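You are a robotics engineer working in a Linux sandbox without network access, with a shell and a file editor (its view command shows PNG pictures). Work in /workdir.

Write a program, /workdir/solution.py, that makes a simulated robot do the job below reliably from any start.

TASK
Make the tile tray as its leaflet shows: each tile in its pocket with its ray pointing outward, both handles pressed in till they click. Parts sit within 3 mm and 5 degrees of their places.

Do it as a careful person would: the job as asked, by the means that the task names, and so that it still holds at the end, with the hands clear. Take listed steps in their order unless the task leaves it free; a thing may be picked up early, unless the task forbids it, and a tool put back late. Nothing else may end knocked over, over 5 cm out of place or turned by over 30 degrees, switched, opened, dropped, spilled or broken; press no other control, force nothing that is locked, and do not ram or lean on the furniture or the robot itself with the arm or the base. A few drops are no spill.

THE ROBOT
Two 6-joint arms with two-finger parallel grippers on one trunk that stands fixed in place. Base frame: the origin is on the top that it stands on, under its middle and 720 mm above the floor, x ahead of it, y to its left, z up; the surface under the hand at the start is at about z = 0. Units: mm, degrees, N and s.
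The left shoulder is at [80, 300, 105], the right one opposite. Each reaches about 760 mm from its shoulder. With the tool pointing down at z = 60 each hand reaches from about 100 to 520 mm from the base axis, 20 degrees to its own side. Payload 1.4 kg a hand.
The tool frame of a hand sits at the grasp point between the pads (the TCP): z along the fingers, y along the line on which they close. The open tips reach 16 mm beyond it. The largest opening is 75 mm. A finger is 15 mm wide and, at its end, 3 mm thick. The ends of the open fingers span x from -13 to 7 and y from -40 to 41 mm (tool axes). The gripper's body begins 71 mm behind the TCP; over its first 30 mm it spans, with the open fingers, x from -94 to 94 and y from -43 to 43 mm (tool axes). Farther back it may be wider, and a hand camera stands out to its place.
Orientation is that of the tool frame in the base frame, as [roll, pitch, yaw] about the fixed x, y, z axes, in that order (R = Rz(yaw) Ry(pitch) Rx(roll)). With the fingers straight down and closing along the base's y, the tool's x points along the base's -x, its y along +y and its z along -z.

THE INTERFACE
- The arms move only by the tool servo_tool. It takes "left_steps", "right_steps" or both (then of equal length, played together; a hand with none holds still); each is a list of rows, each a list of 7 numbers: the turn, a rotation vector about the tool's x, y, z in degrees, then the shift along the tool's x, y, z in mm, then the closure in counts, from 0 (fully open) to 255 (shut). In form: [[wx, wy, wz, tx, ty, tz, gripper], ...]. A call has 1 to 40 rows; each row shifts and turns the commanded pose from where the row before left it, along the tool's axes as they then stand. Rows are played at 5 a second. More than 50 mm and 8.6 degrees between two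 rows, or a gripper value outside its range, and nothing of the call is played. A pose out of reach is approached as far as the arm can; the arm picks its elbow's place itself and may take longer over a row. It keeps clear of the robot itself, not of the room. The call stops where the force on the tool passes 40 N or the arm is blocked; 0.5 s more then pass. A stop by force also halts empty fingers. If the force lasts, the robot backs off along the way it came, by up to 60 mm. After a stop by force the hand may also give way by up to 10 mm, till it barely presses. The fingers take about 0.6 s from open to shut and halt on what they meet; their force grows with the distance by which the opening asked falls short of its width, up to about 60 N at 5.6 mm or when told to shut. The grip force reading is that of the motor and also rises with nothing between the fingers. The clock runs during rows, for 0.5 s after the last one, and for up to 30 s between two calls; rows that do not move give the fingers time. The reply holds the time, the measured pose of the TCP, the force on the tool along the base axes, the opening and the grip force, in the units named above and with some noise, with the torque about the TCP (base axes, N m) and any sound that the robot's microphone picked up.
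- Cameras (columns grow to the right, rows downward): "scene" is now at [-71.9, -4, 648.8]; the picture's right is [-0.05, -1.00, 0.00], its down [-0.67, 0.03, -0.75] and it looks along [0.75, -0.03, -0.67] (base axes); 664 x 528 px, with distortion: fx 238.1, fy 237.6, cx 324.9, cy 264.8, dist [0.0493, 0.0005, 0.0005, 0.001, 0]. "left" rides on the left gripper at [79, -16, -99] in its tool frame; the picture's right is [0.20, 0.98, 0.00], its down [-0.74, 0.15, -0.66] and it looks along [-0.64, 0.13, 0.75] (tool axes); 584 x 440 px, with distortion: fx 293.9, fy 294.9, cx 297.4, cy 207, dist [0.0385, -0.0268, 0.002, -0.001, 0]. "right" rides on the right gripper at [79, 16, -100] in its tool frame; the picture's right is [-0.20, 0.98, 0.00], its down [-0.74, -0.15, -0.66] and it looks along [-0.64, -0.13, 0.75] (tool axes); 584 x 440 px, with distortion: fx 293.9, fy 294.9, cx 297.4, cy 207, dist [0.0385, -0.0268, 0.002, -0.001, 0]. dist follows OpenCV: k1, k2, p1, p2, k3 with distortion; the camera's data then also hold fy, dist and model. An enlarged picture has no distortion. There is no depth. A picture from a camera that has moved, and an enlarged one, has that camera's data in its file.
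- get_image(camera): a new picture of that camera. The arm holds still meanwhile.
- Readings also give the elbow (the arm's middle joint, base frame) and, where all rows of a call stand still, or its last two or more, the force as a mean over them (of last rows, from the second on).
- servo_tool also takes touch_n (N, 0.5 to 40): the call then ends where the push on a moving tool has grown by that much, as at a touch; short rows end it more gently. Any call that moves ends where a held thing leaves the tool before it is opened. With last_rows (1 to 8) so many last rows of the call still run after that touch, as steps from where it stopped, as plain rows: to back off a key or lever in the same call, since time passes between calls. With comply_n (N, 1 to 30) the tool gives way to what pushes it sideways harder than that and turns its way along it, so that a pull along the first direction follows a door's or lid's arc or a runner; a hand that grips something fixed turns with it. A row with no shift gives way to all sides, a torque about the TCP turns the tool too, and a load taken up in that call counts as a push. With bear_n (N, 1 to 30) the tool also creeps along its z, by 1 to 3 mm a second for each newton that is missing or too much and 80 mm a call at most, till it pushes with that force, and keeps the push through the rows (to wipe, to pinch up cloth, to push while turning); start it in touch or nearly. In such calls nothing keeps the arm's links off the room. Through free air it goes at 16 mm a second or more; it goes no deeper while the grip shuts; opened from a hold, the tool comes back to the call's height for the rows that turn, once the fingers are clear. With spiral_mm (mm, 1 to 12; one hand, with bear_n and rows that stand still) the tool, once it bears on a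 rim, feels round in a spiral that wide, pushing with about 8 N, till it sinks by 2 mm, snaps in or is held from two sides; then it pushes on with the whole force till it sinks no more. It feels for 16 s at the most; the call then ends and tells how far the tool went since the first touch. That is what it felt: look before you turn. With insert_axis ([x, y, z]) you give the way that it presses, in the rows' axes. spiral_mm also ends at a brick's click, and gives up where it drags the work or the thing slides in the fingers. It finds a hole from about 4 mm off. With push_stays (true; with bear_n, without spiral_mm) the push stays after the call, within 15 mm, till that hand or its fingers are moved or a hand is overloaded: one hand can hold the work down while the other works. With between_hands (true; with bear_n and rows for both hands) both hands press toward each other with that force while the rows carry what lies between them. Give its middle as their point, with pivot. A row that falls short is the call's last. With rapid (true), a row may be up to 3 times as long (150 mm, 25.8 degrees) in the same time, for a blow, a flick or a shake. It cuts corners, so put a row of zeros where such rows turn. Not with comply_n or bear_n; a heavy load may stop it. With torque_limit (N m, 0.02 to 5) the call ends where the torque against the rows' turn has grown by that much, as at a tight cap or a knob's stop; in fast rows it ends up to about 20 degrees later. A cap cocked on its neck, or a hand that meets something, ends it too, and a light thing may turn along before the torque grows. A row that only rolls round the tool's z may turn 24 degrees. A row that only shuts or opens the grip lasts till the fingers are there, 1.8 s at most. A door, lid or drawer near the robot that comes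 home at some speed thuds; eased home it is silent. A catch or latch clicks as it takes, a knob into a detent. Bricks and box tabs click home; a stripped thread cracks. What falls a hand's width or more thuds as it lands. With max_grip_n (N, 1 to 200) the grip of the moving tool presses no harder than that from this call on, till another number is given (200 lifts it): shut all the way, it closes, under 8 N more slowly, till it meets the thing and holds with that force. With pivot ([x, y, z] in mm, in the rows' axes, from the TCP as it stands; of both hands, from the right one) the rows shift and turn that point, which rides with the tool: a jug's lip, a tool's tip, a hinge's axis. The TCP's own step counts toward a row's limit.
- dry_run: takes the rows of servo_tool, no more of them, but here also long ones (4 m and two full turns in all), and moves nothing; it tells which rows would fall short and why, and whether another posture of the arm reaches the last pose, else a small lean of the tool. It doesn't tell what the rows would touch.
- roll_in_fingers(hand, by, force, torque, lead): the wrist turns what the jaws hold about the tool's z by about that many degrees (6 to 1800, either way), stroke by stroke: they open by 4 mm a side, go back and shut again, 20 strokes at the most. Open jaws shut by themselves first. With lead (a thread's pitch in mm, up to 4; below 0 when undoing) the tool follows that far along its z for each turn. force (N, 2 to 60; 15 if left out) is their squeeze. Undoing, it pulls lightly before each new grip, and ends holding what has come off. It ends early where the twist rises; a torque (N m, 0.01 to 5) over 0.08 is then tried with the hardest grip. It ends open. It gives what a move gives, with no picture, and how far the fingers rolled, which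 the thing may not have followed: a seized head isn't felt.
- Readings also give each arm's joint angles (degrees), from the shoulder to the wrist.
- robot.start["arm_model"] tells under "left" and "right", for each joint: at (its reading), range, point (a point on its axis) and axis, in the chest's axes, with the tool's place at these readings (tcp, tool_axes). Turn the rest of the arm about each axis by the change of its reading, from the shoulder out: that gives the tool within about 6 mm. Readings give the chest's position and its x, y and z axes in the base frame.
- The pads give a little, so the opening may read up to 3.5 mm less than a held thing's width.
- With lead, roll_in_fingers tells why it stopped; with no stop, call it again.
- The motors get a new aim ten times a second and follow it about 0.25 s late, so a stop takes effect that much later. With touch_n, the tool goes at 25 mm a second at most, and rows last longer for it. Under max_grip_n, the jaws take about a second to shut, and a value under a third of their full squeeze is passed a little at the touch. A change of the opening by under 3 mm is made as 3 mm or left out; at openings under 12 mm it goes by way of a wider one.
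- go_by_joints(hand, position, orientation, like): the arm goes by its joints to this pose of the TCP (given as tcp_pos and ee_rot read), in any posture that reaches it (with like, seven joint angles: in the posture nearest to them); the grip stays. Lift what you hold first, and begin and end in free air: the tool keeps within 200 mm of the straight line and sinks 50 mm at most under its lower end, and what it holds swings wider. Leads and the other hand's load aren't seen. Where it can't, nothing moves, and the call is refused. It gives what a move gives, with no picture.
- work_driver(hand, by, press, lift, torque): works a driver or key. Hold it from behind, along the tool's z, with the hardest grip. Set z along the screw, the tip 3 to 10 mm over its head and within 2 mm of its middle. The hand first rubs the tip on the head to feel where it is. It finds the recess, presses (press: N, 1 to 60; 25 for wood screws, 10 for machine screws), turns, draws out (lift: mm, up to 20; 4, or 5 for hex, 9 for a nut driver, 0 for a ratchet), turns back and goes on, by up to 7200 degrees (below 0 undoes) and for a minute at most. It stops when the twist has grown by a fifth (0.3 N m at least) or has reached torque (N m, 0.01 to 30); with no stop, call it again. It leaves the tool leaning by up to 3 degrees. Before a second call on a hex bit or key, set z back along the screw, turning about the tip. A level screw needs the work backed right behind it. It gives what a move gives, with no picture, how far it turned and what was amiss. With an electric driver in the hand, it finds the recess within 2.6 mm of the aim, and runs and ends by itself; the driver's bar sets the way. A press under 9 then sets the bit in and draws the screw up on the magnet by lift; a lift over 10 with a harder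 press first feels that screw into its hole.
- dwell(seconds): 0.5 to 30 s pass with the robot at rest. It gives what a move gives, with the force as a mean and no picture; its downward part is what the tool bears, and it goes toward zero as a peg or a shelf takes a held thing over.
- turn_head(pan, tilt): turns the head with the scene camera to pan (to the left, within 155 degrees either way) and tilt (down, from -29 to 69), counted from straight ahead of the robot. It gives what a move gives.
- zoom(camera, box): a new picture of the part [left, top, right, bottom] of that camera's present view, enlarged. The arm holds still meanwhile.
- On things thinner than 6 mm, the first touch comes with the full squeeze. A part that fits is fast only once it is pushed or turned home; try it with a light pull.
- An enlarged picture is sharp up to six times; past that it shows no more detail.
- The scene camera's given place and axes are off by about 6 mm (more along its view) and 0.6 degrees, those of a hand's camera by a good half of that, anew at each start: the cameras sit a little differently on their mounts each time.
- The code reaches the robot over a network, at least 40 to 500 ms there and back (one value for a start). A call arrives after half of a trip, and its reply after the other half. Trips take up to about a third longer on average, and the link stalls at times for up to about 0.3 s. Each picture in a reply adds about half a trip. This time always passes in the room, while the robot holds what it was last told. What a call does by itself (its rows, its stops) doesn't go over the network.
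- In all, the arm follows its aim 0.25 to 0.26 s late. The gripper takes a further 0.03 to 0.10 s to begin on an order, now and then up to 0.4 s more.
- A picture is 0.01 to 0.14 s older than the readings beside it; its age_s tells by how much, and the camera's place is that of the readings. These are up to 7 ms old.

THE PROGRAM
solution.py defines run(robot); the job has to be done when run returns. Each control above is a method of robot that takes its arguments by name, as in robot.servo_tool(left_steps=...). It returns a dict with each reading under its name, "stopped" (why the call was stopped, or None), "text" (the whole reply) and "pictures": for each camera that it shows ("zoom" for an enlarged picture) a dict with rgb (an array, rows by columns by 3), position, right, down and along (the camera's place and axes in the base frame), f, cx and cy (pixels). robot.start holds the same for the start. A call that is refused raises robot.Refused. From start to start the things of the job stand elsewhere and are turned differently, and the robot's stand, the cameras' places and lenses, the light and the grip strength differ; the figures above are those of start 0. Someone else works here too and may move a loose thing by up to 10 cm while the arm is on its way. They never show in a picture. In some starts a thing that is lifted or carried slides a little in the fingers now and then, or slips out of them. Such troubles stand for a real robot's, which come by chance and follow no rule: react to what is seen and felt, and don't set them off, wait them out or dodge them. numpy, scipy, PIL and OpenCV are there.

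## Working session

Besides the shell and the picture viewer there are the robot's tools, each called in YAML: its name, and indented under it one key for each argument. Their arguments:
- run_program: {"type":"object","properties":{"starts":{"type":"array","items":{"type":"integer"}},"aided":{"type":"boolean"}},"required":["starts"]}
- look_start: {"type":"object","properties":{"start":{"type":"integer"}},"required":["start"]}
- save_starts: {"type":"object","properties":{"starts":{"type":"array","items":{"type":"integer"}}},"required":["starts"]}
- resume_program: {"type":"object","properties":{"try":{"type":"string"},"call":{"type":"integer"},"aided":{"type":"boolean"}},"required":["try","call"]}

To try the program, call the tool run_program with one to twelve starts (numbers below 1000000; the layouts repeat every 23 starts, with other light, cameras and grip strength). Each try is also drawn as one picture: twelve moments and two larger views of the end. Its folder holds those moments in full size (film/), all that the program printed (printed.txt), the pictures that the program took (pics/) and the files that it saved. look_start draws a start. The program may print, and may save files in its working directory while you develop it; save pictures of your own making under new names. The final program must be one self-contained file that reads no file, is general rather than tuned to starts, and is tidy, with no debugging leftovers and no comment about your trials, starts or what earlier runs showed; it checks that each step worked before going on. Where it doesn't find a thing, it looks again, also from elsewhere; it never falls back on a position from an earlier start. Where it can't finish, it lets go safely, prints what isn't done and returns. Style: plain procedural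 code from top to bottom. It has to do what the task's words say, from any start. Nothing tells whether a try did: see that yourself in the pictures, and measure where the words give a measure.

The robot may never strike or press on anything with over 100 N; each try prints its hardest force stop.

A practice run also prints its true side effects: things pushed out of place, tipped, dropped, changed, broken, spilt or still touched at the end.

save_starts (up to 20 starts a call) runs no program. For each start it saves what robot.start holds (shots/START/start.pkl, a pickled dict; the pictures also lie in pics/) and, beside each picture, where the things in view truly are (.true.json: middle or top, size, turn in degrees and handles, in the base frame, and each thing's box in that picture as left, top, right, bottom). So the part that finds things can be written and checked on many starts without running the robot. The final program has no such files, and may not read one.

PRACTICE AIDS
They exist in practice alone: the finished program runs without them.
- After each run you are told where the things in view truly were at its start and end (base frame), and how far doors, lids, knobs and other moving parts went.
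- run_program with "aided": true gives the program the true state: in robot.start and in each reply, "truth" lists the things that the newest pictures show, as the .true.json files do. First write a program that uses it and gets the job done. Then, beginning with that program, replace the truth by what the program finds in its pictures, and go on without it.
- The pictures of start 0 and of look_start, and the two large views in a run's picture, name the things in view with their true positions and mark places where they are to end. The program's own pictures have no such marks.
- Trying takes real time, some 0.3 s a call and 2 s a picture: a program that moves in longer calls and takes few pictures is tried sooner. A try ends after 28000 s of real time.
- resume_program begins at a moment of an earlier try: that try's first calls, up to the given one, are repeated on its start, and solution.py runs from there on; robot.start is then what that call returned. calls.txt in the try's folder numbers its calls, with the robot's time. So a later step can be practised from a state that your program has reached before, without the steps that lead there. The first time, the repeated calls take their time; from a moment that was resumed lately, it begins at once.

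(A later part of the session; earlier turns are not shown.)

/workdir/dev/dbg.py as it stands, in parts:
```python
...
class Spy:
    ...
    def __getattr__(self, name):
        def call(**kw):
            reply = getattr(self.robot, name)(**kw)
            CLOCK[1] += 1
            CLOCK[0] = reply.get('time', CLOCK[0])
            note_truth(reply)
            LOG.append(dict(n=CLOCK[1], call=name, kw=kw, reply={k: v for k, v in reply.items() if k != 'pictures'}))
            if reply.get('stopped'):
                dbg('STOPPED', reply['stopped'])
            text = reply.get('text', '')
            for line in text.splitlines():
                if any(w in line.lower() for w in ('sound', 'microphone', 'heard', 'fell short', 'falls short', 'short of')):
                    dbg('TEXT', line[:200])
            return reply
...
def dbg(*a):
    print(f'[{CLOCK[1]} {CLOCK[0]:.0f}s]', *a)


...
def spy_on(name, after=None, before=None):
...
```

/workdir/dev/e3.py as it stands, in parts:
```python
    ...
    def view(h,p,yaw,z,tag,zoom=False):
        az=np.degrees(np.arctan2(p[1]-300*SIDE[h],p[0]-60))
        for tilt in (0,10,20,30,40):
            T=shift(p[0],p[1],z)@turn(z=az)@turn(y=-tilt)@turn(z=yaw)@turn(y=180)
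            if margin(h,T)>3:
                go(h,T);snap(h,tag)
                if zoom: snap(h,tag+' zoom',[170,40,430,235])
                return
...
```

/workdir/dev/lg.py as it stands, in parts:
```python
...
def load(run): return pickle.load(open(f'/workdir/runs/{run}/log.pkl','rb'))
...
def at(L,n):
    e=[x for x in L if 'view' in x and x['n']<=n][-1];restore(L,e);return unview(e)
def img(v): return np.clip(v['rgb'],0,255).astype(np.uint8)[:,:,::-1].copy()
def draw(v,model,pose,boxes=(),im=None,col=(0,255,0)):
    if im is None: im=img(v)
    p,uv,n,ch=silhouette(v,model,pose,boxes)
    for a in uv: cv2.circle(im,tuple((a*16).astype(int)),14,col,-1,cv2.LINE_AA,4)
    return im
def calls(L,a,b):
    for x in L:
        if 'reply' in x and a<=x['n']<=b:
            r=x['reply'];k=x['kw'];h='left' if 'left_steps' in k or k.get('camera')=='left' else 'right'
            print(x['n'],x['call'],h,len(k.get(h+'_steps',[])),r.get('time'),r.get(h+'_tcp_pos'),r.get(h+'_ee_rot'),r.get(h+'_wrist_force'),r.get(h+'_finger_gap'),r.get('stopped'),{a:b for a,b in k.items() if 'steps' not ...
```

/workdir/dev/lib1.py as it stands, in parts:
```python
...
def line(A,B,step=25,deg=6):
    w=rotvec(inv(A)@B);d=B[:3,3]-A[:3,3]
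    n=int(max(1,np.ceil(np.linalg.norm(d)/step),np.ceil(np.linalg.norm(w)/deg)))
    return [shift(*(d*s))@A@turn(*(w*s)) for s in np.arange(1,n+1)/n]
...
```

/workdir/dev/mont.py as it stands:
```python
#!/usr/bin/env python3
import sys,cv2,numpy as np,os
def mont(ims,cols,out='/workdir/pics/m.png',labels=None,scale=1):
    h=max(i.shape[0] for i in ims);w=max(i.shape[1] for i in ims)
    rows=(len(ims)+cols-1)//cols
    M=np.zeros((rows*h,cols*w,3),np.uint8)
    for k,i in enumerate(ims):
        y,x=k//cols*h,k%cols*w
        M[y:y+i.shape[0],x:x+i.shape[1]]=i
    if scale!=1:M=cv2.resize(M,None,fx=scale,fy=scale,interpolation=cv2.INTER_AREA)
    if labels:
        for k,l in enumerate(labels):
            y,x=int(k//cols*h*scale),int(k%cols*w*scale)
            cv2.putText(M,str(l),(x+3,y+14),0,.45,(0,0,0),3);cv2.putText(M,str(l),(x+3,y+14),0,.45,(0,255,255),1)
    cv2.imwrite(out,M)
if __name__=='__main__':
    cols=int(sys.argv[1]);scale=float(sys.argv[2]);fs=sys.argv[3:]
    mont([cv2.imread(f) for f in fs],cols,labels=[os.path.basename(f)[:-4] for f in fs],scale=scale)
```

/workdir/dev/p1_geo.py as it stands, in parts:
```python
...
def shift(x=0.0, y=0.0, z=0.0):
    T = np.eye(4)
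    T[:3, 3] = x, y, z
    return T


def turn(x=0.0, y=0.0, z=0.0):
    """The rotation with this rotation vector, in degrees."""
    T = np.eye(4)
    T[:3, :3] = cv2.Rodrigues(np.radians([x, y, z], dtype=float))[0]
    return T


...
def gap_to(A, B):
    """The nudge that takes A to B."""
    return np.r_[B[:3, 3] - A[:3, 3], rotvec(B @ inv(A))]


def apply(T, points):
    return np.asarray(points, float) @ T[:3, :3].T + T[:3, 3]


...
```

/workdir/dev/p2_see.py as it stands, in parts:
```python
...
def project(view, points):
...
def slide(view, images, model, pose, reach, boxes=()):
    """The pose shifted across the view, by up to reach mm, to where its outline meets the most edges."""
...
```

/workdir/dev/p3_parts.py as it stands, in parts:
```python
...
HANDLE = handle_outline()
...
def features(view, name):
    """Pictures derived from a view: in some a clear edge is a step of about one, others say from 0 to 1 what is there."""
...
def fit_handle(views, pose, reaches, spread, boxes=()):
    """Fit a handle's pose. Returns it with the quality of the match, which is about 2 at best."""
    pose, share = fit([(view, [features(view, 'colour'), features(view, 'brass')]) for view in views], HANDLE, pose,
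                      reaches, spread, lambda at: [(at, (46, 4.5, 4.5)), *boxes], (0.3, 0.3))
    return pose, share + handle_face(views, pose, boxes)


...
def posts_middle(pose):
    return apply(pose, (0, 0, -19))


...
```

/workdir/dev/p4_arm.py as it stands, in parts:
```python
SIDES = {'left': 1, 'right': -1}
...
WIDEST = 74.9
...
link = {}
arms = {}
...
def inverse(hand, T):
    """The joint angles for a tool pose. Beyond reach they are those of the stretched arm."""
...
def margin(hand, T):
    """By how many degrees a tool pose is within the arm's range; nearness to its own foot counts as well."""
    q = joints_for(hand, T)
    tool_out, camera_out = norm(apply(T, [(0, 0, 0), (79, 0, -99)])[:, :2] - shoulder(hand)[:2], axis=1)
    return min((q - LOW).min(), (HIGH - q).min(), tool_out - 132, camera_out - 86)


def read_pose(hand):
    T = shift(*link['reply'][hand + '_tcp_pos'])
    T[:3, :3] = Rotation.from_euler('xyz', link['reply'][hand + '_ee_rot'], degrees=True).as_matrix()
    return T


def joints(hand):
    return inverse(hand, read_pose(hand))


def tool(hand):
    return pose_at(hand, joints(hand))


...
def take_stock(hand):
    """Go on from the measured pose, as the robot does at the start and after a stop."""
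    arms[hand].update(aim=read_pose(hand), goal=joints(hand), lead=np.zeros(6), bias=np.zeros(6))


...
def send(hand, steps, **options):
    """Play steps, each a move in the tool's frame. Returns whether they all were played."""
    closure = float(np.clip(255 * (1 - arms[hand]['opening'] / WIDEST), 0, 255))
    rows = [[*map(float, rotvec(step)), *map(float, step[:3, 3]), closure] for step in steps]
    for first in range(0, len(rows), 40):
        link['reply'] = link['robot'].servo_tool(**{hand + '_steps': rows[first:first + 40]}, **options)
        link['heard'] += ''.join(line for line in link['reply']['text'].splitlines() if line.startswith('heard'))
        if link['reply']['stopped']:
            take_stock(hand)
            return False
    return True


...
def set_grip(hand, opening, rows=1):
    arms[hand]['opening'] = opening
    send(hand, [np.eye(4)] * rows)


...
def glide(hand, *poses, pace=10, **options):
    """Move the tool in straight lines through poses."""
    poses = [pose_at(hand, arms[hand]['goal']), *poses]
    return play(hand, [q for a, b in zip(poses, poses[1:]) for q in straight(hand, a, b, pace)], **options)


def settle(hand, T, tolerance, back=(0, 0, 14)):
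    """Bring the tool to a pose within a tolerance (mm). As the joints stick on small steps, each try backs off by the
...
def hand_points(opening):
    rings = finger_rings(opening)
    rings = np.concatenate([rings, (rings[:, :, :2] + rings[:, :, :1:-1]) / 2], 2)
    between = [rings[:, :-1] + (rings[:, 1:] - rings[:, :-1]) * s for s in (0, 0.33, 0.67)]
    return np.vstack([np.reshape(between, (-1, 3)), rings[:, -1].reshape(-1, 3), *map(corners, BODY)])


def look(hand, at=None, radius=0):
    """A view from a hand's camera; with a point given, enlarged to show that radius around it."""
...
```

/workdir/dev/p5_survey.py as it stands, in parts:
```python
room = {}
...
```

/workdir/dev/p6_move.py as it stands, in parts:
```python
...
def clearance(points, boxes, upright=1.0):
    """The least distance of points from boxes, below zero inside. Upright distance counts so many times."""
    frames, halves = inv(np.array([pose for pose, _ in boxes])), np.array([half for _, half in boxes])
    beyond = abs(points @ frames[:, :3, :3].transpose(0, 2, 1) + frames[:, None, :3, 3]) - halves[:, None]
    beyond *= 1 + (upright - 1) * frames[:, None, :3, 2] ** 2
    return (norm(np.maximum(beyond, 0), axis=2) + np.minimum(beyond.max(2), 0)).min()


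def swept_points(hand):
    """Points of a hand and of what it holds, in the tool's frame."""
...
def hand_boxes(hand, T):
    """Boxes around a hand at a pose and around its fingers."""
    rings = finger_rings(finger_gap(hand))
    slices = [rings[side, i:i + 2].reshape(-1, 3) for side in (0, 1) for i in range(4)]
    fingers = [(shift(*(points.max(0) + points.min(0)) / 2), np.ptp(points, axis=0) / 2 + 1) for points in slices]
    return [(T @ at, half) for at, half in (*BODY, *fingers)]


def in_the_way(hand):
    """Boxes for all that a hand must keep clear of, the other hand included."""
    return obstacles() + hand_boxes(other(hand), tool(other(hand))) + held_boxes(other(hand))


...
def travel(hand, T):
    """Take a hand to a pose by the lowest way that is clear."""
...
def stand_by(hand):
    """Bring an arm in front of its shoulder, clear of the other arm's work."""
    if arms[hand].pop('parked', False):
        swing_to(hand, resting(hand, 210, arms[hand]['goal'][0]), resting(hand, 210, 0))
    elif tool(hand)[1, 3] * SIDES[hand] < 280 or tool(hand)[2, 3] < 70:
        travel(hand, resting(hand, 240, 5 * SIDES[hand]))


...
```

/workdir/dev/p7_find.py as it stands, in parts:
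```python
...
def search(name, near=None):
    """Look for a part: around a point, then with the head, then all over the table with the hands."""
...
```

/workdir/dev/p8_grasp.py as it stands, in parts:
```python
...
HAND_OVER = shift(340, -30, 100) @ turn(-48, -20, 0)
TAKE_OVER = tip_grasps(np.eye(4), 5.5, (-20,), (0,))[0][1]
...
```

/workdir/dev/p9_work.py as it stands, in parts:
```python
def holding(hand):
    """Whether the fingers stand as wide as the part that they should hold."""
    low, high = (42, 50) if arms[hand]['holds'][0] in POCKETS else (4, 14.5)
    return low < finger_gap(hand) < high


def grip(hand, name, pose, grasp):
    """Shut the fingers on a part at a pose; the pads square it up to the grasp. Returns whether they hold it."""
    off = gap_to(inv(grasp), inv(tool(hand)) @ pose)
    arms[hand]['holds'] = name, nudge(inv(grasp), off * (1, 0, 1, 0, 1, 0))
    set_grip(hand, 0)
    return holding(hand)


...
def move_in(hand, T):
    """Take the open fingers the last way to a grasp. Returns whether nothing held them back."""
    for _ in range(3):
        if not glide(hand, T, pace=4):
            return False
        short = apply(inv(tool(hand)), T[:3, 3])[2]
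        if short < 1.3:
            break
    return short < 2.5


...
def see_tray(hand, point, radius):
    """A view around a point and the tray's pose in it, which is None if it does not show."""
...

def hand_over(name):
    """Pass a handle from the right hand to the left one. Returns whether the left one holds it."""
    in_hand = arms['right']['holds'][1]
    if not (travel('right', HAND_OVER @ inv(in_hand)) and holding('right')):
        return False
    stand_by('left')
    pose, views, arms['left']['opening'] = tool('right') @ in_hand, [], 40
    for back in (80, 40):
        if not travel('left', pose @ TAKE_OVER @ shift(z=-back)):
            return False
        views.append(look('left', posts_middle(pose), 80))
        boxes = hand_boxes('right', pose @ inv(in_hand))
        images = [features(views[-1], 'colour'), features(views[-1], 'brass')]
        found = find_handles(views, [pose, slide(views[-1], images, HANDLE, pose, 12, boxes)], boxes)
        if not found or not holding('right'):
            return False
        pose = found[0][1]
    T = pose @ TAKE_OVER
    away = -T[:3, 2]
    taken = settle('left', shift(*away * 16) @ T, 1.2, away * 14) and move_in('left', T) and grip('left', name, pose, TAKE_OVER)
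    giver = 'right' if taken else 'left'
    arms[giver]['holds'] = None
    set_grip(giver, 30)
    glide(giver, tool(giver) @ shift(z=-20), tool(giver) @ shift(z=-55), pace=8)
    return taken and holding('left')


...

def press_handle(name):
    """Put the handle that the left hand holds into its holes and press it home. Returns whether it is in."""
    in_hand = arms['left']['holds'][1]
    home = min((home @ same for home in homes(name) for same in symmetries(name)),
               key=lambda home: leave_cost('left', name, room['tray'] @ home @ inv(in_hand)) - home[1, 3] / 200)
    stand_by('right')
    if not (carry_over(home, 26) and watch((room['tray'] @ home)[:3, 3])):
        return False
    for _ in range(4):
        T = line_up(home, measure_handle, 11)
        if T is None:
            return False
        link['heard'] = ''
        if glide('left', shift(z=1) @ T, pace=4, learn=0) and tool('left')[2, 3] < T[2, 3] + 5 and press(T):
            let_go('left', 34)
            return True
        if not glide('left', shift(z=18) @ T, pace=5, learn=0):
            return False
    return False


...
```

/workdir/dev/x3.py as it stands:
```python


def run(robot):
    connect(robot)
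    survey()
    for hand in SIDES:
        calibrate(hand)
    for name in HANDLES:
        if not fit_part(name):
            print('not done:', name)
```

```bash
cd /workdir; for s in 3 4; do echo "== $s"; grep -v "^ *$" runs/016_start$s/printed.txt | cut -c1-190 | grep -v "examine\|let go\|grip True" | head -50; done
```

```text
== 3
[8 18s] survey 11 missing []
[25 58s] cal left [-0.5 -0.4 -0.1 -4.4 -0.9  0.6 -9.9  2.9  1.   0.1  0.1 -0.1] [1.3 0.2 6.3]
[39 83s] cal right [-1.5  0.4  0.2  2.   1.4  4.3  6.1  1.9  0.6 -0.4  0.2 -0.1] [2.2 1.4 0.4]
[43 92s] plan first handle [360.8  22.4   7.1] yaw -179 tilt 91 ('right', 'set aside', 6.0, 40, array([ -1.5, -12.5,   0. ]), 2)
[54 114s]   move_in failed [ 0.5 -0.1  2.8  0.3 -0.1  0. ]
[55 116s] PICK FAILED first handle 40.0
[59 122s] plan first handle [360.4  22.4   7.3] yaw -178 tilt 91 ('left', 'set aside', 10.0, 40, array([ 36. , -13. , -19.5]), 2)
[76 152s] plan first handle [207.6 -22.2   6.8] yaw 121 tilt 89 ('right', 'hand over', 0.0, 40, array([ 16.5, -12.5,   0. ]), 1)
[97 196s]   hand_over True
[103 209s]   measure None slid [ 0.  0.  0.  0. -0.  0.] at None true [([258.0, 293.0, 71.0], -90.0, 8), ([422.0, 185.0, 16.0], -82.0, 90)] [260.0, 197.0, 17.0]
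[103 209s]   line_up False
[103 209s] UNLOAD left first handle 11.2
[114 233s] plan first handle [213.9   1.    6.2] yaw -177 tilt 93 ('right', 'hand over', 1.5, 40, array([ 16.5, -12.5,   0. ]), 3)
[134 272s]   hand_over True
[140 284s]   measure [-1.   1.3 -1.   0.3  0.1  0.1] slid [ 1.4  0.1 -2.8 -0.1  2.4 -0. ] at [ 0.7 97.3 41.2 -0.3  2.   0.2] true [([261.0, 294.0, 65.0], -90.0, 2), ([422.0, 185.0, 16.0], -8
[148 296s]   measure [-1.   0.6 -1.   0.3  0.2 -0.2] slid [-0.3  0.   0.  -0.1  0.1 -0.1] at [-0.3 98.6 22.8  0.2 -0.   0.5] true [([260.0, 295.0, 47.0], -90.0, 1), ([422.0, 185.0, 16.0], -8
[148 296s]   line_up True
[153 304s] TEXT heard: snap
[154 305s] PRESS True [-0.3  0.2 -0.3  0.3 -0.3 -0.2] [2.3, 0.2, 18.8] [([260.0, 295.0, 36.0], -90.0, 0), ([422.0, 185.0, 16.0], -79.0, 90)]
[161 316s] plan second handle [426.7 194.1  16.6] yaw -171 tilt 90 ('left', 'set aside', 12.2, 28, array([ 36. , -14. , -15.7]), 10)
[179 344s] plan second handle [218.4  -3.6   6.5] yaw -180 tilt 91 ('right', 'hand over', 0.0, 40, array([ 16.5, -12.5,   0. ]), 1)
[183 354s] PICK FAILED second handle 75.0
[187 360s] plan second handle [204.   45.4   8.5] yaw -173 tilt 90 ('right', 'hand over', 6.0, 28, array([ 13.7, -13.5,   0. ]), 7)
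[207 398s]   hand_over True
[213 410s]   measure [-1.1 -1.2  0.4 -0.1  0.  -0.1] slid [ 3.9  0.   0.6 -0.1  2.6 -0.1] at [ -0.3 -99.5  35.9  -0.4   1.8   0. ] true [([260.0, 295.0, 36.0], -90.0, 0), ([260.0, 97.0, 62.0
[219 417s]   measure [-1.1 -1.5  0.2 -0.2  0.  -0.1] slid [ 1.1  0.  -2.2 -0.1  5.7  0. ] at [ -2.3 -98.1  25.6   0.2   5.8  -0.2] true [([260.0, 295.0, 36.0], -90.0, 0), ([261.0, 98.0, 50.0
[230 431s]   measure [-0.6 -1.3  0.5 -0.1 -0.1 -0.1] slid [-2.9 -0.  -0.1 -0.1 -0.8  0. ] at [  3.7 -98.3  26.2   0.1  -0.8   0.2] true [([260.0, 295.0, 36.0], -90.0, 0), ([264.0, 98.0, 50.0
[238 440s]   line_up False
[238 440s] UNLOAD left second handle 11.2
[249 462s] plan second handle [216.3  -3.3   6.2] yaw 7 tilt 93 ('right', 'hand over', 1.3, 40, array([ 16.5, -12.5,   0. ]), 3)
[258 481s] STOPPED stopped in row 7 (right hand): the held thing left the tool; the commanded pose is now the measured one
[258 481s] PICK FAILED second handle 0.0
[258 481s] UNLOAD right second handle 0.0
[263 490s] plan second handle [215.4  -5.2   6.3] yaw -173 tilt 89 ('right', 'hand over', 0.0, 40, array([ 16.5, -12.5,   0. ]), 1)
[287 537s]   hand_over False
[287 537s] UNLOAD right second handle 12.0
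[299 559s] plan second handle [224.2  -2.9   6.8] yaw -1 tilt 93 ('right', 'hand over', 1.4, 40, array([ 13.7, -13.5,   0. ]), 9)
[323 607s]   hand_over False
[323 607s] UNLOAD right second handle 11.8
[335 629s] plan second handle [223.8  -3.7   7.1] yaw 180 tilt 91 ('right', 'hand over', 0.0, 40, array([ 16.5, -12.5,   0. ]), 2)
[361 678s]   hand_over True
[367 689s]   measure [-1.2 -1.   0.1 -0.1  0.  -0.1] slid [-0.2 -0.   0.8 -0.1 -0.  -0.1] at [  4.  -96.6  36.4   1.4  -0.4   1.2] true [([260.0, 295.0, 36.0], -90.0, 0), ([264.0, 100.0, 60.
[375 707s]   line_up False
[375 707s] UNLOAD left second handle 10.9
[386 730s] plan second handle [218.4   3.6   6.5] yaw 11 tilt 90 ('right', 'hand over', 0.0, 40, array([ 16.5, -12.5,   0. ]), 1)
[409 779s]   hand_over False
[409 779s] UNLOAD right second handle 12.0
[421 800s] plan second handle [224.2  -3.    6.3] yaw 180 tilt 92 ('right', 'hand over', 0.1, 40, array([ 16.5, -12.5,   0. ]), 2)
[444 846s]   hand_over False
[444 846s] UNLOAD right second handle 12.0
== 4
[8 18s] survey 10 missing ['yellow']
[25 59s] cal left [  0.2   0.1   0.1  -2.9  -0.5  -0.4 -10.4 -13.1   4.1   0.4   0.4  -0.3] [-2.2 -0.5  7.2]
[39 87s] cal right [-0.5 -0.3  0.4 -1.  -0.4  2.6 -9.3 -6.3 -2.9  0.  -0.3 -0.1] [ 4.2 -3.9 -0.3]
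[43 96s] plan first handle [413.7  18.5   7.5] yaw 121 tilt 91 ('right', 'hand over', 2.6, 40, array([ 19.3, -13. ,   0. ]), 8)
[63 138s]   hand_over False
[63 138s] UNLOAD right first handle 11.9
[75 161s] plan first handle [226.7  11.6   6.5] yaw 180 tilt 90 ('right', 'hand over', 0.0, 40, array([ 16.5, -12.5,   0. ]), 1)
[95 202s]   hand_over True
[101 214s]   measure None slid [0. 0. 0. 0. 0. 0.] at None true [([452.0, 191.0, 23.0], -125.0, 90), ([323.0, 345.0, 74.0], -90.0, 7)] [310.0, 247.0, 17.0]
[101 214s]   line_up False
[101 214s] UNLOAD left first handle 11.2
[112 238s] plan first handle [228.   13.7   6.3] yaw -158 tilt 90 ('right', 'hand over', 0.0, 40, array([ 16.5, -12.5,   0. ]), 1)
[124 264s]   hand_over False
[124 264s] UNLOAD right first handle 11.9
[136 289s] plan first handle [246.4  57.6   7. ] yaw -0 tilt 91 ('right', 'hand over', 0.1, 40, array([ 16.5, -12.5,   0. ]), 2)
[152 323s]   hand_over False
[152 323s] UNLOAD right first handle 11.9
[164 346s] plan first handle [224.5  11.5   6.2] yaw 179 tilt 89 ('right', 'hand over', 0.0, 40, array([ 16.5, -12.5,   0. ]), 1)
[177 372s]   hand_over False
[177 372s] UNLOAD right first handle 11.9
[189 397s] plan first handle [223.5  12.5   6.9] yaw 179 tilt 92 ('right', 'hand over', 0.2, 40, array([ 16.5, -12.5,   0. ]), 3)
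[204 428s]   hand_over False
[204 428s] UNLOAD right first handle 11.9
[216 452s] plan first handle [224.   11.2   6.8] yaw 179 tilt 91 ('right', 'hand over', 0.0, 40, array([ 16.5, -12.5,   0. ]), 2)
[239 498s]   hand_over True
[245 510s]   measure [-1.9  1.5 -0.6  0.3  0.1  0.1] slid [ 1.6  0.  -0.7 -0.1  1.  -0. ] at [ 6.2 98.2 39.4  0.1 -0.2 -0.2] true [([452.0, 191.0, 23.0], -125.0, 90), ([316.0, 345.0, 64.0], 
[256 529s]   measure [-2.   0.1 -0.5  0.2  0.1 -0.3] slid [-0.4 -0.   0.2 -0.1  0.1  0.1] at [ 0.5 99.6 23.7  0.2 -0.2  0.4] true [([452.0, 191.0, 23.0], -125.0, 90), ([311.0, 346.0, 48.0], 
[262 538s]   measure [-2.1  0.3 -0.7  0.2  0.2 -0.3] slid [ 0.3 -0.   0.1 -0.1 -0.3 -0.1] at [-0.1 97.7 22.7  0.3 -0.2  0. ] true [([452.0, 191.0, 23.0], -125.0, 90), ([310.0, 345.0, 47.0], 
[262 538s]   line_up True
[265 544s] TEXT heard: snap
[266 546s] PRESS True [-0.6  0.7 -0.2  0.3 -0.5  0.2] [0.9, -0.5, 8.9] [([452.0, 191.0, 23.0], -125.0, 90), ([310.0, 345.0, 36.0], -90.0, 0)]
[273 557s] plan second handle [441.  184.9  30.6] yaw -125 tilt 91 ('left', 'set aside', 6.0, 40, array([  1.5, -12.5,   0. ]), 8)
[293 594s] plan second handle [220.3  13.5   6.3] yaw 180 tilt 91 ('right', 'hand over', 0.0, 40, array([ 16.5, -12.5,   0. ]), 1)
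[315 640s]   hand_over True
[321 650s]   measure [-1.1  0.6  0.3  0.   0.1  0.1] slid [ 2.2 -0.   0.5 -0.1  1.  -0. ] at [   2.1 -100.1   36.4   -0.     0.1   -0.3] true [([312.0, 147.0, 61.0], -90.0, 0), ([310.0, 345.
[326 656s]   measure [-1.6 -0.9  0.3 -0.   0.  -0.2] slid [-0.3 -0.  -0.2 -0.1 -0.1  0. ] at [  1.  -96.2  22.6  -0.   -0.    0.2] true [([311.0, 151.0, 47.0], -90.0, 0), ([310.0, 345.0, 36.
[332 665s]   measure [-1.5 -0.7  0.3 -0.   0.1 -0.1] slid [ 0.  -0.  -0.2 -0.  -0.2  0. ] at [  0.3 -98.4  22.8  -0.1  -0.1  -0.1] true [([310.0, 149.0, 47.0], -90.0, 0), ([310.0, 345.0, 36.
[332 665s]   line_up True
[336 672s] TEXT heard: snap
[337 674s] PRESS True [ 0.   0.5  0.  -0.3 -0.2  0. ] [1.1, -1.3, 10.5] [([310.0, 149.0, 36.0], -90.0, 0), ([310.0, 345.0, 36.0], -90.0, 0)]
[340 678s] end; cpu 26
```

```bash
cd /workdir; cp -r dev /workdir/dev_bak1; grep -v "^ *$" runs/016_start4/printed.txt | cut -c1-150 | sed -n 5,22p;  grep -v "^ *$" runs/016_start1/printed.txt | cut -c1-250 | grep measure | tail -3; cd dev; python3 - <<'E'
exec(open('lg.py').read())
L=load('016_start4');calls(L,52,63)
print()
calls(L,120,124)
ims=[]
for n in (54,56,58,122,124,150,152,99,101):
    e=[x for x in L if 'view' in x and x['n']<=n][-1]
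    if ims and e['n']==last: continue
    last=e['n'];v=at(L,n);im=img(v)
    for h in SIDES:
        if arms[h]['holds']: draw(v,HANDLE,tool(h)@arms[h]['holds'][1],im=im)
    cv2.putText(im,str(last),(5,25),0,.8,(0,255,255),2);ims.append(im)
mont(ims,3,scale=.75)
L=load('016_start3');print();calls(L,230,238);print();calls(L,276,287)
E
```

```text
[43 96s] plan first handle [413.7  18.5   7.5] yaw 121 tilt 91 ('right', 'hand over', 2.6, 40, array([ 19.3, -13. ,   0. ]), 8)
[47 106s]   examine right first handle [-7.2  2.4 -2.   0.4  0.4]
[57 126s]   grip True 11.9 [ 0.9  0.1 -1.5 -0.2 -0.1 -0.3]
[63 138s]   hand_over False
[63 138s] UNLOAD right first handle 11.9
[68 150s]   let go; lag [ 0.1  1.   1.3  0.1 -0.2  0.1]
[75 161s]   examine left first handle [-2.5 -1.4  1.6 -0.5  0.4]
[75 161s] plan first handle [226.7  11.6   6.5] yaw 180 tilt 90 ('right', 'hand over', 0.0, 40, array([ 16.5, -12.5,   0. ]), 1)
[79 171s]   examine right first handle [-5.7 -0.1  0.5 -0.  -0.2]
[83 179s]   grip True 11.9 [ 1.2  0.1 -1.8 -0.  -0.2 -0.2]
[93 198s]   grip True 11.6 [-0.   1.2 -1.2 -0.3  0.3 -0.2]
[95 202s]   hand_over True
[101 214s]   measure None slid [0. 0. 0. 0. 0. 0.] at None true [([452.0, 191.0, 23.0], -125.0, 90), ([323.0, 345.0, 74.0], -90.0, 7)] [310.0, 247.0, 
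[101 214s]   line_up False
[101 214s] UNLOAD left first handle 11.2
[106 230s]   let go; lag [-0.2  0.8  1.  -0.2  0.2  0.2]
[112 238s]   examine left first handle [-2.5 -1.3  1.2 -0.4 -0.2]
[112 238s] plan first handle [228.   13.7   6.3] yaw -158 tilt 90 ('right', 'hand over', 0.0, 40, array([ 16.5, -12.5,   0. ]), 1)
[125 231s]   measure [-1.4 -1.6  1.  -0.2 -0.1 -0.3] slid [ 3.8  0.   0.  -0.1  0.6 -0. ] at [  0.1 -99.5  36.8  -0.2   0.3   0.3] true [([310.0, 245.0, 36.0], -90.0, 0), ([310.0, 48.0, 66.0], 90.0, 3)] [310.0, 147.0, 17.0]
[131 238s]   measure [-1.7 -1.6  1.1 -0.3 -0.1 -0.3] slid [-0.5 -0.1  1.5 -0.1  0.2 -0. ] at [  0.7 -97.8  21.7   0.1   0.2   0.3] true [([310.0, 245.0, 36.0], -90.0, 0), ([311.0, 49.0, 52.0], 90.0, 2)] [310.0, 147.0, 17.0]
[141 254s]   measure [-1.6 -1.4  1.  -0.2 -0.1 -0.3] slid [-0.  -0.1  1.7 -0.  -0.2  0.1] at [ -0.5 -98.3  21.6  -0.1  -0.1   0.1] true [([310.0, 245.0, 36.0], -90.0, 0), ([310.0, 49.0, 53.0], 90.0, 2)] [310.0, 147.0, 17.0]
52 servo_tool right 7 117.6 [423.4, 16.9, 33.3] [-178.3, -10.7, 120.2] [1.3, 0.0, 0.4] 40.1 None {}
53 servo_tool right 7 119.9 [421.6, 15.7, 28.5] [-177.9, -10.6, 119.8] [1.7, 1.0, 1.0] 40.1 None {}
54 servo_tool right 7 122.1 [421.9, 16.6, 30.6] [-178.0, -10.7, 119.9] [0.4, 0.3, 0.7] 40.1 None {}
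55 servo_tool right 4 123.8 [423.8, 16.8, 22.4] [-178.4, -10.7, 119.8] [1.0, 0.6, 1.0] 40.1 None {}
56 servo_tool right 2 125.0 [422.4, 16.2, 18.9] [-178.0, -10.9, 119.9] [-3.8, -1.9, -0.2] 40.1 None {}
57 servo_tool right 1 126.2 [422.5, 16.3, 17.9] [-177.9, -10.8, 119.7] [-0.8, 0.9, 1.4] 11.9 None {}
58 servo_tool right 6 128.3 [423.0, 16.3, 60.1] [-177.7, -10.8, 119.7] [-1.1, -0.9, 0.0] 11.9 None {}
59 servo_tool right 16 132.3 [361.2, -26.2, 116.4] [141.4, 7.0, -166.5] [2.0, 0.6, -0.2] 11.9 None {}
60 servo_tool left 12 135.6 [300.2, 48.9, 137.5] [-131.8, 15.1, -171.8] [2.1, -0.2, 0.0] 40.1 None {}
61 zoom left 0 None None None None None None {}
62 servo_tool left 4 137.8 [308.0, 13.8, 107.2] [-122.0, 20.1, -167.9] [-0.1, 0.2, 1.0] 40.1 None {}
63 zoom left 0 None None None None None None {}

120 servo_tool right 1 256.1 [245.3, 26.8, 19.2] [178.7, -0.1, -160.1] [-1.6, -0.3, 1.4] 11.9 None {}
121 servo_tool right 7 258.3 [245.3, 25.9, 58.5] [179.0, -0.6, -159.7] [-0.3, -0.4, -1.0] 11.9 None {}
122 servo_tool right 9 260.9 [359.8, -26.0, 118.0] [139.9, 14.6, -173.1] [1.5, 0.4, -0.4] 11.9 None {}
123 servo_tool left 12 264.2 [299.5, 52.2, 139.9] [-131.7, 14.8, -171.9] [2.8, -0.3, -0.1] 40.5 None {}
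124 zoom left 0 None None None None None None {}

230 zoom right 0 None None None None None None {}
231 servo_tool left 7 433.1 [251.0, 109.1, 70.9] [176.2, 5.1, 179.2] [1.1, 1.1, 0.7] 11.2 None {}
232 servo_tool left 7 434.1 [251.0, 109.2, 70.9] [176.2, 5.1, 179.2] [-0.5, 0.6, 1.4] 11.2 None {}
233 servo_tool left 7 435.0 [250.9, 109.2, 70.8] [176.2, 5.1, 179.2] [0.3, 0.1, 1.1] 11.2 None {}
234 servo_tool left 7 436.0 [250.9, 109.2, 70.8] [176.2, 5.1, 179.2] [-0.5, 0.9, 0.1] 11.2 None {}
235 servo_tool left 7 436.9 [250.9, 109.2, 70.7] [176.2, 5.1, 179.2] [0.1, -0.1, 0.6] 11.2 None {}
236 servo_tool left 7 437.9 [250.8, 109.2, 70.7] [176.2, 5.1, 179.2] [0.3, 1.0, 0.5] 11.2 None {}
237 servo_tool left 7 438.8 [250.9, 109.3, 70.4] [176.2, 5.1, 179.2] [-0.1, 1.4, 0.4] 11.2 None {}
238 servo_tool left 7 439.7 [250.9, 109.3, 70.4] [176.2, 5.1, 179.2] [0.8, 1.1, 0.3] 11.2 None {}

276 servo_tool left 4 515.6 [315.3, 14.5, 113.6] [-131.2, 14.4, -170.1] [1.1, 0.7, 0.6] 39.5 None {}
277 zoom left 0 None None None None None None {}
278 servo_tool left 7 518.2 [323.3, -5.4, 90.5] [-128.1, 15.0, -168.6] [-1.0, 0.5, -0.8] 39.5 None {}
279 servo_tool left 7 520.3 [323.6, -7.5, 87.8] [-128.3, 14.8, -168.9] [0.7, 1.5, 0.4] 39.5 None {}
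280 servo_tool left 7 522.5 [321.7, -8.4, 88.5] [-128.3, 15.0, -169.0] [-0.5, 1.3, 0.0] 39.5 None {}
281 servo_tool left 7 524.6 [323.0, -6.2, 88.5] [-128.2, 14.6, -168.8] [0.1, 0.8, -1.1] 39.5 None {}
282 servo_tool left 7 526.8 [322.1, -6.4, 88.6] [-128.2, 14.8, -169.1] [-0.5, 0.6, 0.1] 39.5 None {}
283 servo_tool left 7 528.9 [322.0, -6.1, 88.9] [-128.3, 14.7, -169.2] [-1.2, 1.8, 0.8] 39.5 None {}
284 servo_tool left 7 531.0 [321.2, -6.7, 88.0] [-128.3, 14.7, -169.2] [-1.0, 0.8, -0.3] 39.5 None {}
285 servo_tool left 7 533.2 [321.0, -7.5, 88.4] [-128.4, 14.7, -169.2] [-1.0, 1.0, 0.5] 39.5 None {}
286 servo_tool left 1 534.3 [320.7, -8.0, 88.4] [-128.4, 14.7, -169.1] [-1.2, 0.6, 0.1] 30.5 None {}
287 servo_tool left 9 536.9 [302.1, 32.8, 118.6] [-129.4, 14.7, -169.3] [0.7, -1.3, 0.0] 30.5 None {}
```

View /workdir/pics/m.png

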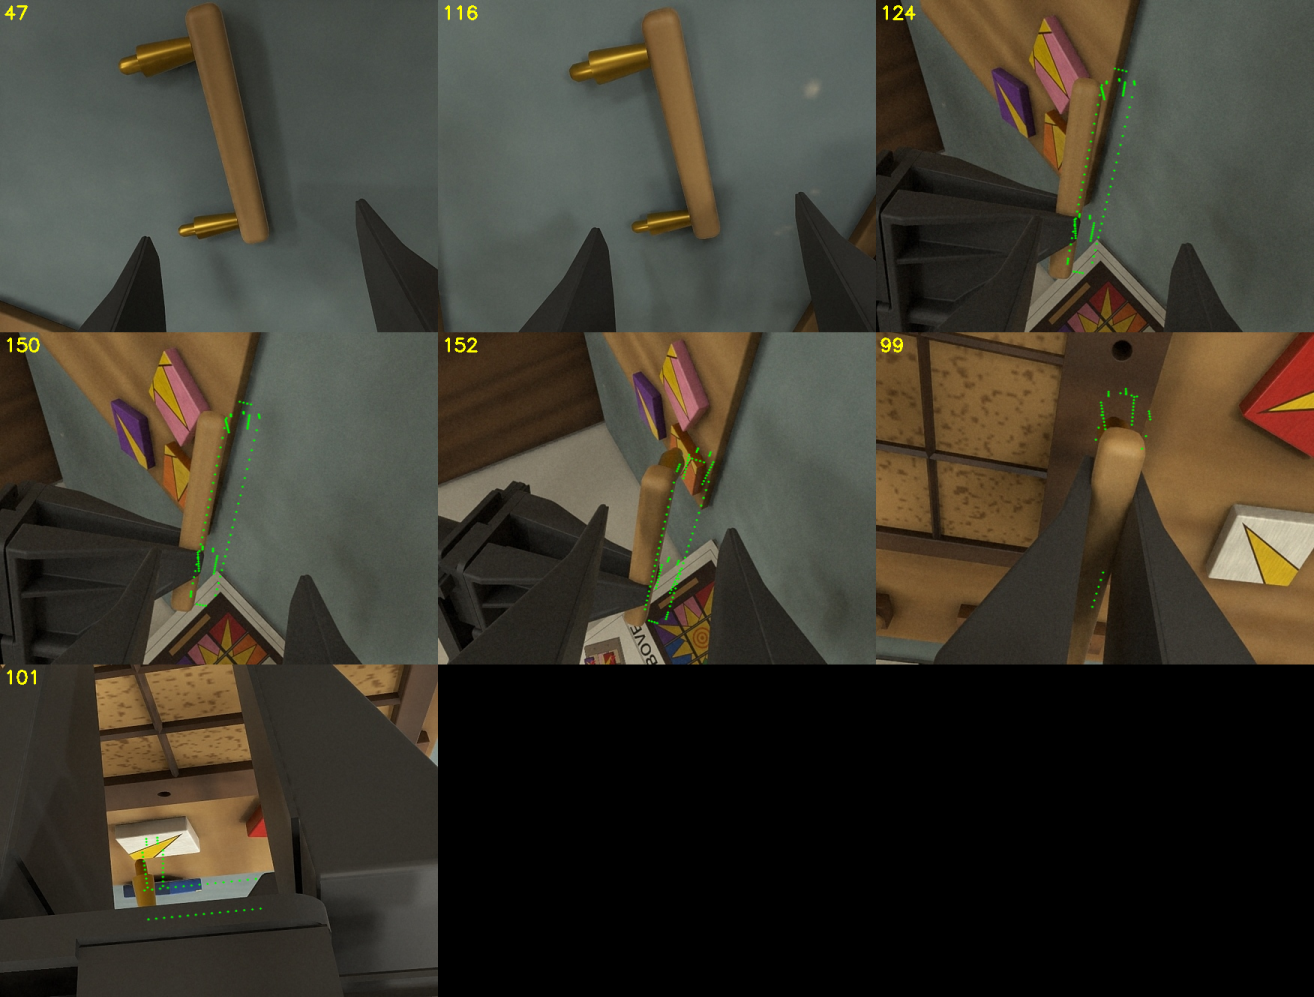

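```bash
cd /workdir/dev; python3 - <<'E'
exec(open('lg.py').read())
L=load('016_start3')
for x in L:
    if 'reply' in x and x['n'] in (228,231,232,280,285,370):
        t=x['reply'].get('text','').splitlines()
        print(x['n'],[l for l in t if not l.startswith(('left_torque','right_torque','chest','left_wrist','right_wrist','left_grasp','right_grasp'))])
v=at(L,230)
print(arms['left']['bias'],arms['left']['goal'],joints('left'),inverse('left',arms['left']['aim']),margin('left',tool('left')),margin('right',tool('right')),joints('right'))
v=at(L,277)
for h in SIDES: print(h,arms[h]['bias'],arms[h]['goal'],joints(h),tool(h)[:3,3],read_pose(h)[:3,3])
cur=arms['left']['aim']
for x in L:
    if x.get('call')=='servo_tool' and 278<=x['n']<=285:
        for r in x['kw']['left_steps']: cur=cur@shift(*r[3:6])@turn(*r[:3])
        link['reply']=x['reply']
        print(x['n'],joints('left'),inverse('left',cur)-joints('left'),clearance(apply(tool('left'),hand_points(40)),hand_boxes('right',tool('right'))),clearance(apply(read_pose('left'),hand_points(40)),hand_boxes('right',read_pose('right'))))
for run in ('016_start0','016_start1','016_start3','016_start4'):
    L=load(run)
    for x in L:
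        if x.get('call')=='servo_tool' and len(x['kw'].get('left_steps',[]))==1 and x['kw']['left_steps'][0][6]==255 and x['reply']['left_tcp_pos'][2]>70:
            at(L,x['n']);link['reply']=x['reply']
            print(run,x['n'],clearance(apply(tool('left'),hand_points(40)),hand_boxes('right',tool('right'))),clearance(apply(read_pose('left'),hand_points(40)),hand_boxes('right',read_pose('right'))),(inv(read_pose('right'))@read_pose('left'))[:3,3])
E
```

```text
228 ['1.93 times; it has an f, cx and cy of its own']
231 ['time: 433.1', 'left_tcp_pos: [251.0, 109.1, 70.9]', 'left_ee_rot: [176.2, 5.1, 179.2]', 'left_finger_gap: 11.2', 'left_joint angles: [42.6, 6.6, 0.0, 109.4, 62.7, 96.2, 41.9]', 'left_elbow: [97.1, 266.0, 367.1]', 'left hand out of reach, approached as far as the arm can: row 1 (row 1: the arm would meet the other arm; short by 13.0 mm and 1.0 degrees)', 'right_tcp_pos: [256.8, -71.7, 77.3]', 'right_ee_rot: [-179.0, 12.0, -92.8]', 'right_finger_gap: 30.0', 'right_joint angles: [50.6, 5.5, 0.0, 108.7, 55.5, 83.7, -35.9]', 'right_elbow: [89.1, -265.0, 368.0]', "left joints allow a turn about the tool's z of: [0.0, -70.0]", 'head pan, tilt: [-28.0, 52.0]']
232 ['time: 434.1', 'left_tcp_pos: [251.0, 109.2, 70.9]', 'left_ee_rot: [176.2, 5.1, 179.2]', 'left_finger_gap: 11.2', 'left_joint angles: [42.6, 6.6, 0.0, 109.4, 62.7, 96.2, 41.9]', 'left_elbow: [97.1, 266.0, 367.1]', 'left hand out of reach, approached as far as the arm can: row 1 (row 1: the arm would meet the other arm; short by 14.0 mm and 1.0 degrees)', 'right_tcp_pos: [256.8, -71.7, 77.2]', 'right_ee_rot: [-179.0, 12.0, -92.8]', 'right_finger_gap: 30.0', 'right_joint angles: [50.6, 5.5, 0.0, 108.8, 55.5, 83.7, -35.9]', 'right_elbow: [89.1, -265.0, 368.0]', "left joints allow a turn about the tool's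 z of: [0.0, -70.0]", 'head pan, tilt: [-28.0, 52.0]']
280 ['time: 522.5', 'left_tcp_pos: [321.7, -8.4, 88.5]', 'left_ee_rot: [-128.3, 15.0, -169.0]', 'left_finger_gap: 39.5', 'left_joint angles: [35.1, 2.5, 0.0, 129.8, -0.8, 64.5, 50.4]', 'left_elbow: [86.0, 281.9, 369.0]', 'right_tcp_pos: [350.4, -27.2, 116.8]', 'right_ee_rot: [139.7, 17.5, -174.2]', 'right_finger_gap: 12.0', 'right_joint angles: [28.6, 8.9, 0.0, 106.8, 31.9, 59.5, 25.4]', 'right_elbow: [113.0, -271.0, 366.0]', "left joints allow a turn about the tool's z of: [170.0, -60.0]", 'head pan, tilt: [-28.0, 52.0]']
285 ['time: 533.2', 'left_tcp_pos: [321.0, -7.5, 88.4]', 'left_ee_rot: [-128.4, 14.7, -169.2]', 'left_finger_gap: 39.5', 'left_joint angles: [34.9, 2.4, 0.0, 129.8, -0.3, 64.2, 50.2]', 'left_elbow: [84.9, 282.0, 368.8]', 'right_tcp_pos: [350.3, -27.6, 116.8]', 'right_ee_rot: [139.7, 17.5, -174.3]', 'right_finger_gap: 12.0', 'right_joint angles: [28.5, 8.8, 0.0, 106.9, 31.8, 59.5, 25.4]', 'right_elbow: [113.0, -271.0, 366.0]', "left joints allow a turn about the tool's z of: [170.0, -60.0]", 'head pan, tilt: [-28.0, 52.0]']
370 ['time: 696.5', 'left_tcp_pos: [245.5, 110.6, 76.3]', 'left_ee_rot: [175.6, -3.4, 179.5]', 'left_finger_gap: 11.2', 'left_joint angles: [40.3, 11.7, 0.0, 103.7, 70.0, 91.2, 39.7]', 'left_elbow: [115.8, 253.1, 363.9]', 'right_tcp_pos: [260.6, -65.5, 80.1]', 'right_ee_rot: [-178.4, 13.3, -93.0]', 'right_finger_gap: 30.0', 'right_joint angles: [50.7, 5.6, 0.0, 108.1, 54.5, 83.5, -35.4]', 'right_elbow: [89.0, -265.0, 368.1]', "left joints allow a turn about the tool's z of: [20.0, -80.0]", 'head pan, tilt: [-28.0, 52.0]']
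[-0.91  0.79  1.2  -0.61  0.2  -0.07] [-42.66   6.57 110.02  62.04   6.13  41.71] [-42.6    6.55 109.38  62.67   6.22  41.89] [-43.74   7.73 111.55  61.47   6.62  41.48] 25.330585643254402 32.52067125717928 [ 50.64   5.5  108.74  55.48   6.3   35.89]
left [-0.58  0.6   1.2  -1.2  -1.2   1.2 ] [-33.06  -2.35 127.3    9.49 -26.72  48.27] [-32.66  -2.95 126.51  11.82 -26.32  46.96] [311.33   6.61 129.31] [315.3  14.5 113.6]
right [-0.15 -0.52  0.1  -0.21  0.49  0.04] [ 28.43   8.49 107.07  31.48  31.13 -25.52] [ 28.61   8.98 106.68  31.91  30.49 -25.4 ] [354.95 -36.25 111.83] [350.6 -26.9 117.2]
278 [-34.51   1.99 129.92  -0.52 -25.65  50.32] [-1.08  1.4   0.93 -3.53 -1.16  2.17] 3.081703580967826 0.6430828759723681
279 [-34.73   2.79 129.61  -0.73 -25.68  50.3 ] [-1.1   0.93  1.24 -3.33 -1.13  2.19] -0.049423937949597985 -1.2540972903402645
280 [-35.09   2.45 129.81  -0.76 -25.39  50.38] [-0.79  1.04  1.04 -3.29 -1.42  2.11] 1.6800960138923153 -0.5878905034942781
281 [-34.53   2.48 129.82  -0.6  -25.91  50.39] [-1.2   0.99  1.04 -3.46 -0.9   2.1 ] 1.822443426243332 0.675394128983851
282 [-34.63   2.39 129.88  -0.59 -25.96  50.12] [-1.21  1.05  0.97 -3.47 -0.83  2.37] 2.19921868351682 0.8855524652139559
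283 [-34.58   2.38 129.72  -0.24 -26.06  50.03] [-1.34  1.07  1.13 -3.82 -0.69  2.46] 2.517311046579 1.3057210736034834
284 [-34.75   2.41 129.93  -0.54 -25.93  50.16] [-1.26  1.06  0.92 -3.52 -0.75  2.33] 2.377515280692355 0.4952998013275485
285 [-34.93   2.42 129.75  -0.34 -25.74  50.25] [-1.1   1.05  1.1  -3.72 -0.92  2.24] 2.3362251956409295 0.2434229826628007
016_start0 77 -2.6926312126197445 0.033516301071390586 [ 42.04  20.08 -15.26]
016_start0 149 -2.277701168914632 3.8662871377919323 [ 40.1   16.02 -15.08]
016_start1 117 -4.728824203992019 -2.671936077157305 [28.55 -7.27 17.71]
016_start3 95 -4.57826558860063 -2.4829504645192344 [ 27.85 -20.71  24.16]
016_start3 132 -6.656225288542032 -2.4459241715798186 [ 27.91 -10.28  23.75]
016_start3 205 -9.026294238292829 -3.0248842477156783 [ 29.29 -14.2   18.85]
016_start3 359 -5.081784802952825 -0.5386013822450586 [30.87 -4.79 22.29]
016_start4 93 -7.785061931657317 2.3104510536586744 [41.54 -0.31 19.09]
016_start4 237 -6.740533245586164 -0.7404027410699996 [31.72  5.33 19.59]
016_start4 313 -6.207534168557515 -0.47670787050043373 [32.72  6.33 18.51]
```

```bash
cd /workdir
python3 - <<'E'
p='/workdir/dev/p4_arm.py'
s=open(p).read()
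s=s.replace("""        if link['reply']['stopped']:
            take_stock(hand)
            return False
    return True
""","""        fell_short = 'out of reach' in link['reply']['text']
        if fell_short or link['reply']['stopped']:
            take_stock(hand)
            if fell_short:
                restate(hand)
            return False
    return True


def restate(hand):
    \"\"\"Command the measured pose outright, so that the next steps start from a known one.\"\"\"
    reply = link['reply']
    try:
        link['reply'] = link['robot'].go_by_joints(hand=hand, position=reply[hand + '_tcp_pos'], orientation=reply[hand + '_ee_rot'],
                                                   like=reply[hand + '_joint angles'])
    except link['robot'].Refused:
        pass
""")
open(p,'w').write(s)

p='/workdir/dev/p9_work.py'
s=open(p).read()
s=s.replace("return short < 2.5","return short < 4")
a=s.index("def hand_over(");b=s.index("def press_handle")
s=s[:a]+'''def best_handle(views, guess, reach, spread, boxes):
    """The pose and quality of a held handle in views, starting from a guess and from where each view would shift it."""
    guesses = [guess] + [slide(view, [features(view, 'colour'), features(view, 'brass')], HANDLE, guess, reach, boxes) for view in views]
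    fits = [fit_handle(views, guess, (5, 4, 3, 2), spread, boxes)[0] for guess in guesses]
    return max((fit_handle(views, pose, (2, 1.5, 1, 0.7, 0.5), spread, boxes) for pose in fits), key=lambda found: found[1])


def refit_handle(hand, views):
    """Find out from views how the handle sits in a hand. Returns whether they show it."""
    name, in_hand = arms[hand]['holds']
    views = [dict(view, pose=inv(tool(hand)) @ view['pose']) for view in views]
    seen, quality = best_handle(views, in_hand, 12, (5, 0.8, 5, 1, 6, 1), hand_boxes(hand, np.eye(4)))
    if quality > 1.1:
        arms[hand]['holds'] = name, seen
    return quality > 1.1


def offer_handle():
    """Hold out the handle in the right hand. Returns its pose as the left hand sees it from two sides, or None."""
    if not (travel('right', HAND_OVER @ inv(arms['right']['holds'][1])) and holding('right')):
        return None
    refit_handle('right', [look('right', posts_middle(HAND_OVER), 65)])
    in_hand = arms['right']['holds'][1]
    pose, views, arms['left']['opening'] = tool('right') @ in_hand, [], WIDEST
    stand_by('left')
    for aside in (-45, 65):
        if not travel('left', pose @ shift(y=aside) @ TAKE_OVER @ shift(z=-95)):
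            return None
        views.append(look('left', posts_middle(pose), 80))
    for reach in (21, 3):
        pose, quality = best_handle(views, pose, reach, (10, 10, 10, 3, 3, 3), hand_boxes('right', pose @ inv(in_hand)))
    return pose if quality > 1.1 and holding('right') else None


def hand_over(name):
    """Pass a handle from the right hand to the left one. Returns whether the left one holds it."""
    pose = offer_handle()
    if pose is None:
        return False
    T = pose @ TAKE_OVER
    away, arms['left']['opening'] = -T[:3, 2], 34
    taken = (glide('left', shift(*away * 60) @ T, pace=20) and settle('left', shift(*away * 18) @ T, 1.5, away * 14)
             and move_in('left', T) and grip('left', name, pose, TAKE_OVER))
    giver = 'right' if taken else 'left'
    arms[giver]['holds'] = None
    set_grip(giver, 30)
    glide(giver, tool(giver) @ shift(z=-20), tool(giver) @ shift(z=-55), pace=8)
    return taken and holding('left')


def watch(point):
    """Turn the right hand's camera on a point from the side, from as high as it reaches. Returns whether it got there."""
    arms['right']['opening'] = WIDEST
    points, boxes = swept_points('right'), in_the_way('right')
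    for _, far, slope in sorted((far / 12 - slope, far, slope) for far in range(380, 640, 20) for slope in range(14, 33, 3)):
        T = shift(*point) @ turn(z=82) @ turn(y=slope) @ shift(-far) @ turn(y=124) @ turn(x=-7) @ shift(-79, -16, 100)
        if margin('right', T) > 8 and clearance(apply(T, points), boxes) > 22:
            return travel('right', T)
    return False


def measure_handle():
    """Find out how the handle sits in the left hand, with the right one watching from the side. Returns the tray's pose
    as the left hand sees it, or None."""
    pose = tool('left') @ arms['left']['holds'][1]
    close = look('left', posts_middle(pose), 60)
    _, tray = see_tray('left', room['tray'][:3, 3], 150)
    side, side_tray = see_tray('right', apply(pose, (0, 0, -30)), 85)
    if tray is not None and side_tray is not None:
        if refit_handle('left', [close, dict(side, pose=tray @ inv(side_tray) @ side['pose'])]):
            return tray


'''+s[b:]
open(p,'w').write(s)

p='/workdir/dev/dbg.py'
s=open(p).read()
s=s.replace("('sound', 'microphone', 'heard', 'fell short', 'falls short', 'short of')","('heard', 'out of reach')")
s=s.replace("if any(w in line.lower()","if name != 'dry_run' and any(w in line.lower()")
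open(p,'w').write(s)
E
cat >> dev/dbg2.py <<'E'
spy_on('offer_handle', lambda r: dbg('  offer', None if r is None else gap_to(tool('right') @ arms['right']['holds'][1], r)))
_q = []
spy_on('best_handle', lambda r, views, guess, *a: dbg('    best_handle', len(views), round(float(r[1]), 2), gap_to(guess, r[0])))
E
cat > dev/x4.py <<'E'


def probe(hand, name, pose, grasp):
    if hand == 'left' and arms['right']['holds']:
        out = []
        for d in np.r_[np.eye(3), -np.eye(3)]:
            text = link['robot'].dry_run(left_steps=[[0, 0, 0, *map(float, d * 5), 100]] * 14)['text']
            import re
            m = re.search(r'row (\d+)', text)
            out.append(int(m.group(1)) * 5 if m and 'every row' not in text else 99)
        dbg('MARGIN +xyz -xyz', out, (inv(read_pose('right')) @ read_pose('left'))[:3, 3], text[:100])


spy_on('grip', before=probe)
E
dev/build.sh x3.py dbg.py dbg2.py x4.py; cd dev; python3 - <<'E'
exec(open('lg.py').read())
L=load('016_start3');at(L,230)
for p in ((310,49,51),(260,99,51),(310,245,51),(260,395,51),(310,395,51)):
  for _, far, slope in sorted((far / 12 - slope, far, slope) for far in range(380, 640, 20) for slope in range(14, 33, 3)):
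    T = shift(*p) @ turn(z=82) @ turn(y=slope) @ shift(-far) @ turn(y=124) @ turn(x=-7) @ shift(-79, -16, 100)
    if margin('right',T)>8:
        lens=dict(pose=T@arms['right']['camera'],dist=[0]*5,f=np.array([294,294]),c=np.array([297,207]))
        print(p,far,slope,T[:3,3],project(lens,np.array(p,float)),project(lens,T[:3,3]));break
E
```

```text
1699 /workdir/solution.py
(310, 49, 51) 380 29 [ 283.59 -165.43  180.92] [300.46 174.5 ] [295.79 197.22]
(260, 99, 51) 380 32 [ 234.58 -108.41  192.05] [300.46 174.5 ] [295.79 197.22]
(310, 245, 51) 380 32 [284.58  37.59 192.05] [300.46 174.5 ] [295.79 197.22]
(260, 395, 51) 380 26 [232.69 174.13 169.44] [300.46 174.5 ] [295.79 197.22]
(310, 395, 51) 380 23 [281.87 168.29 157.63] [300.46 174.5 ] [295.79 197.22]
```

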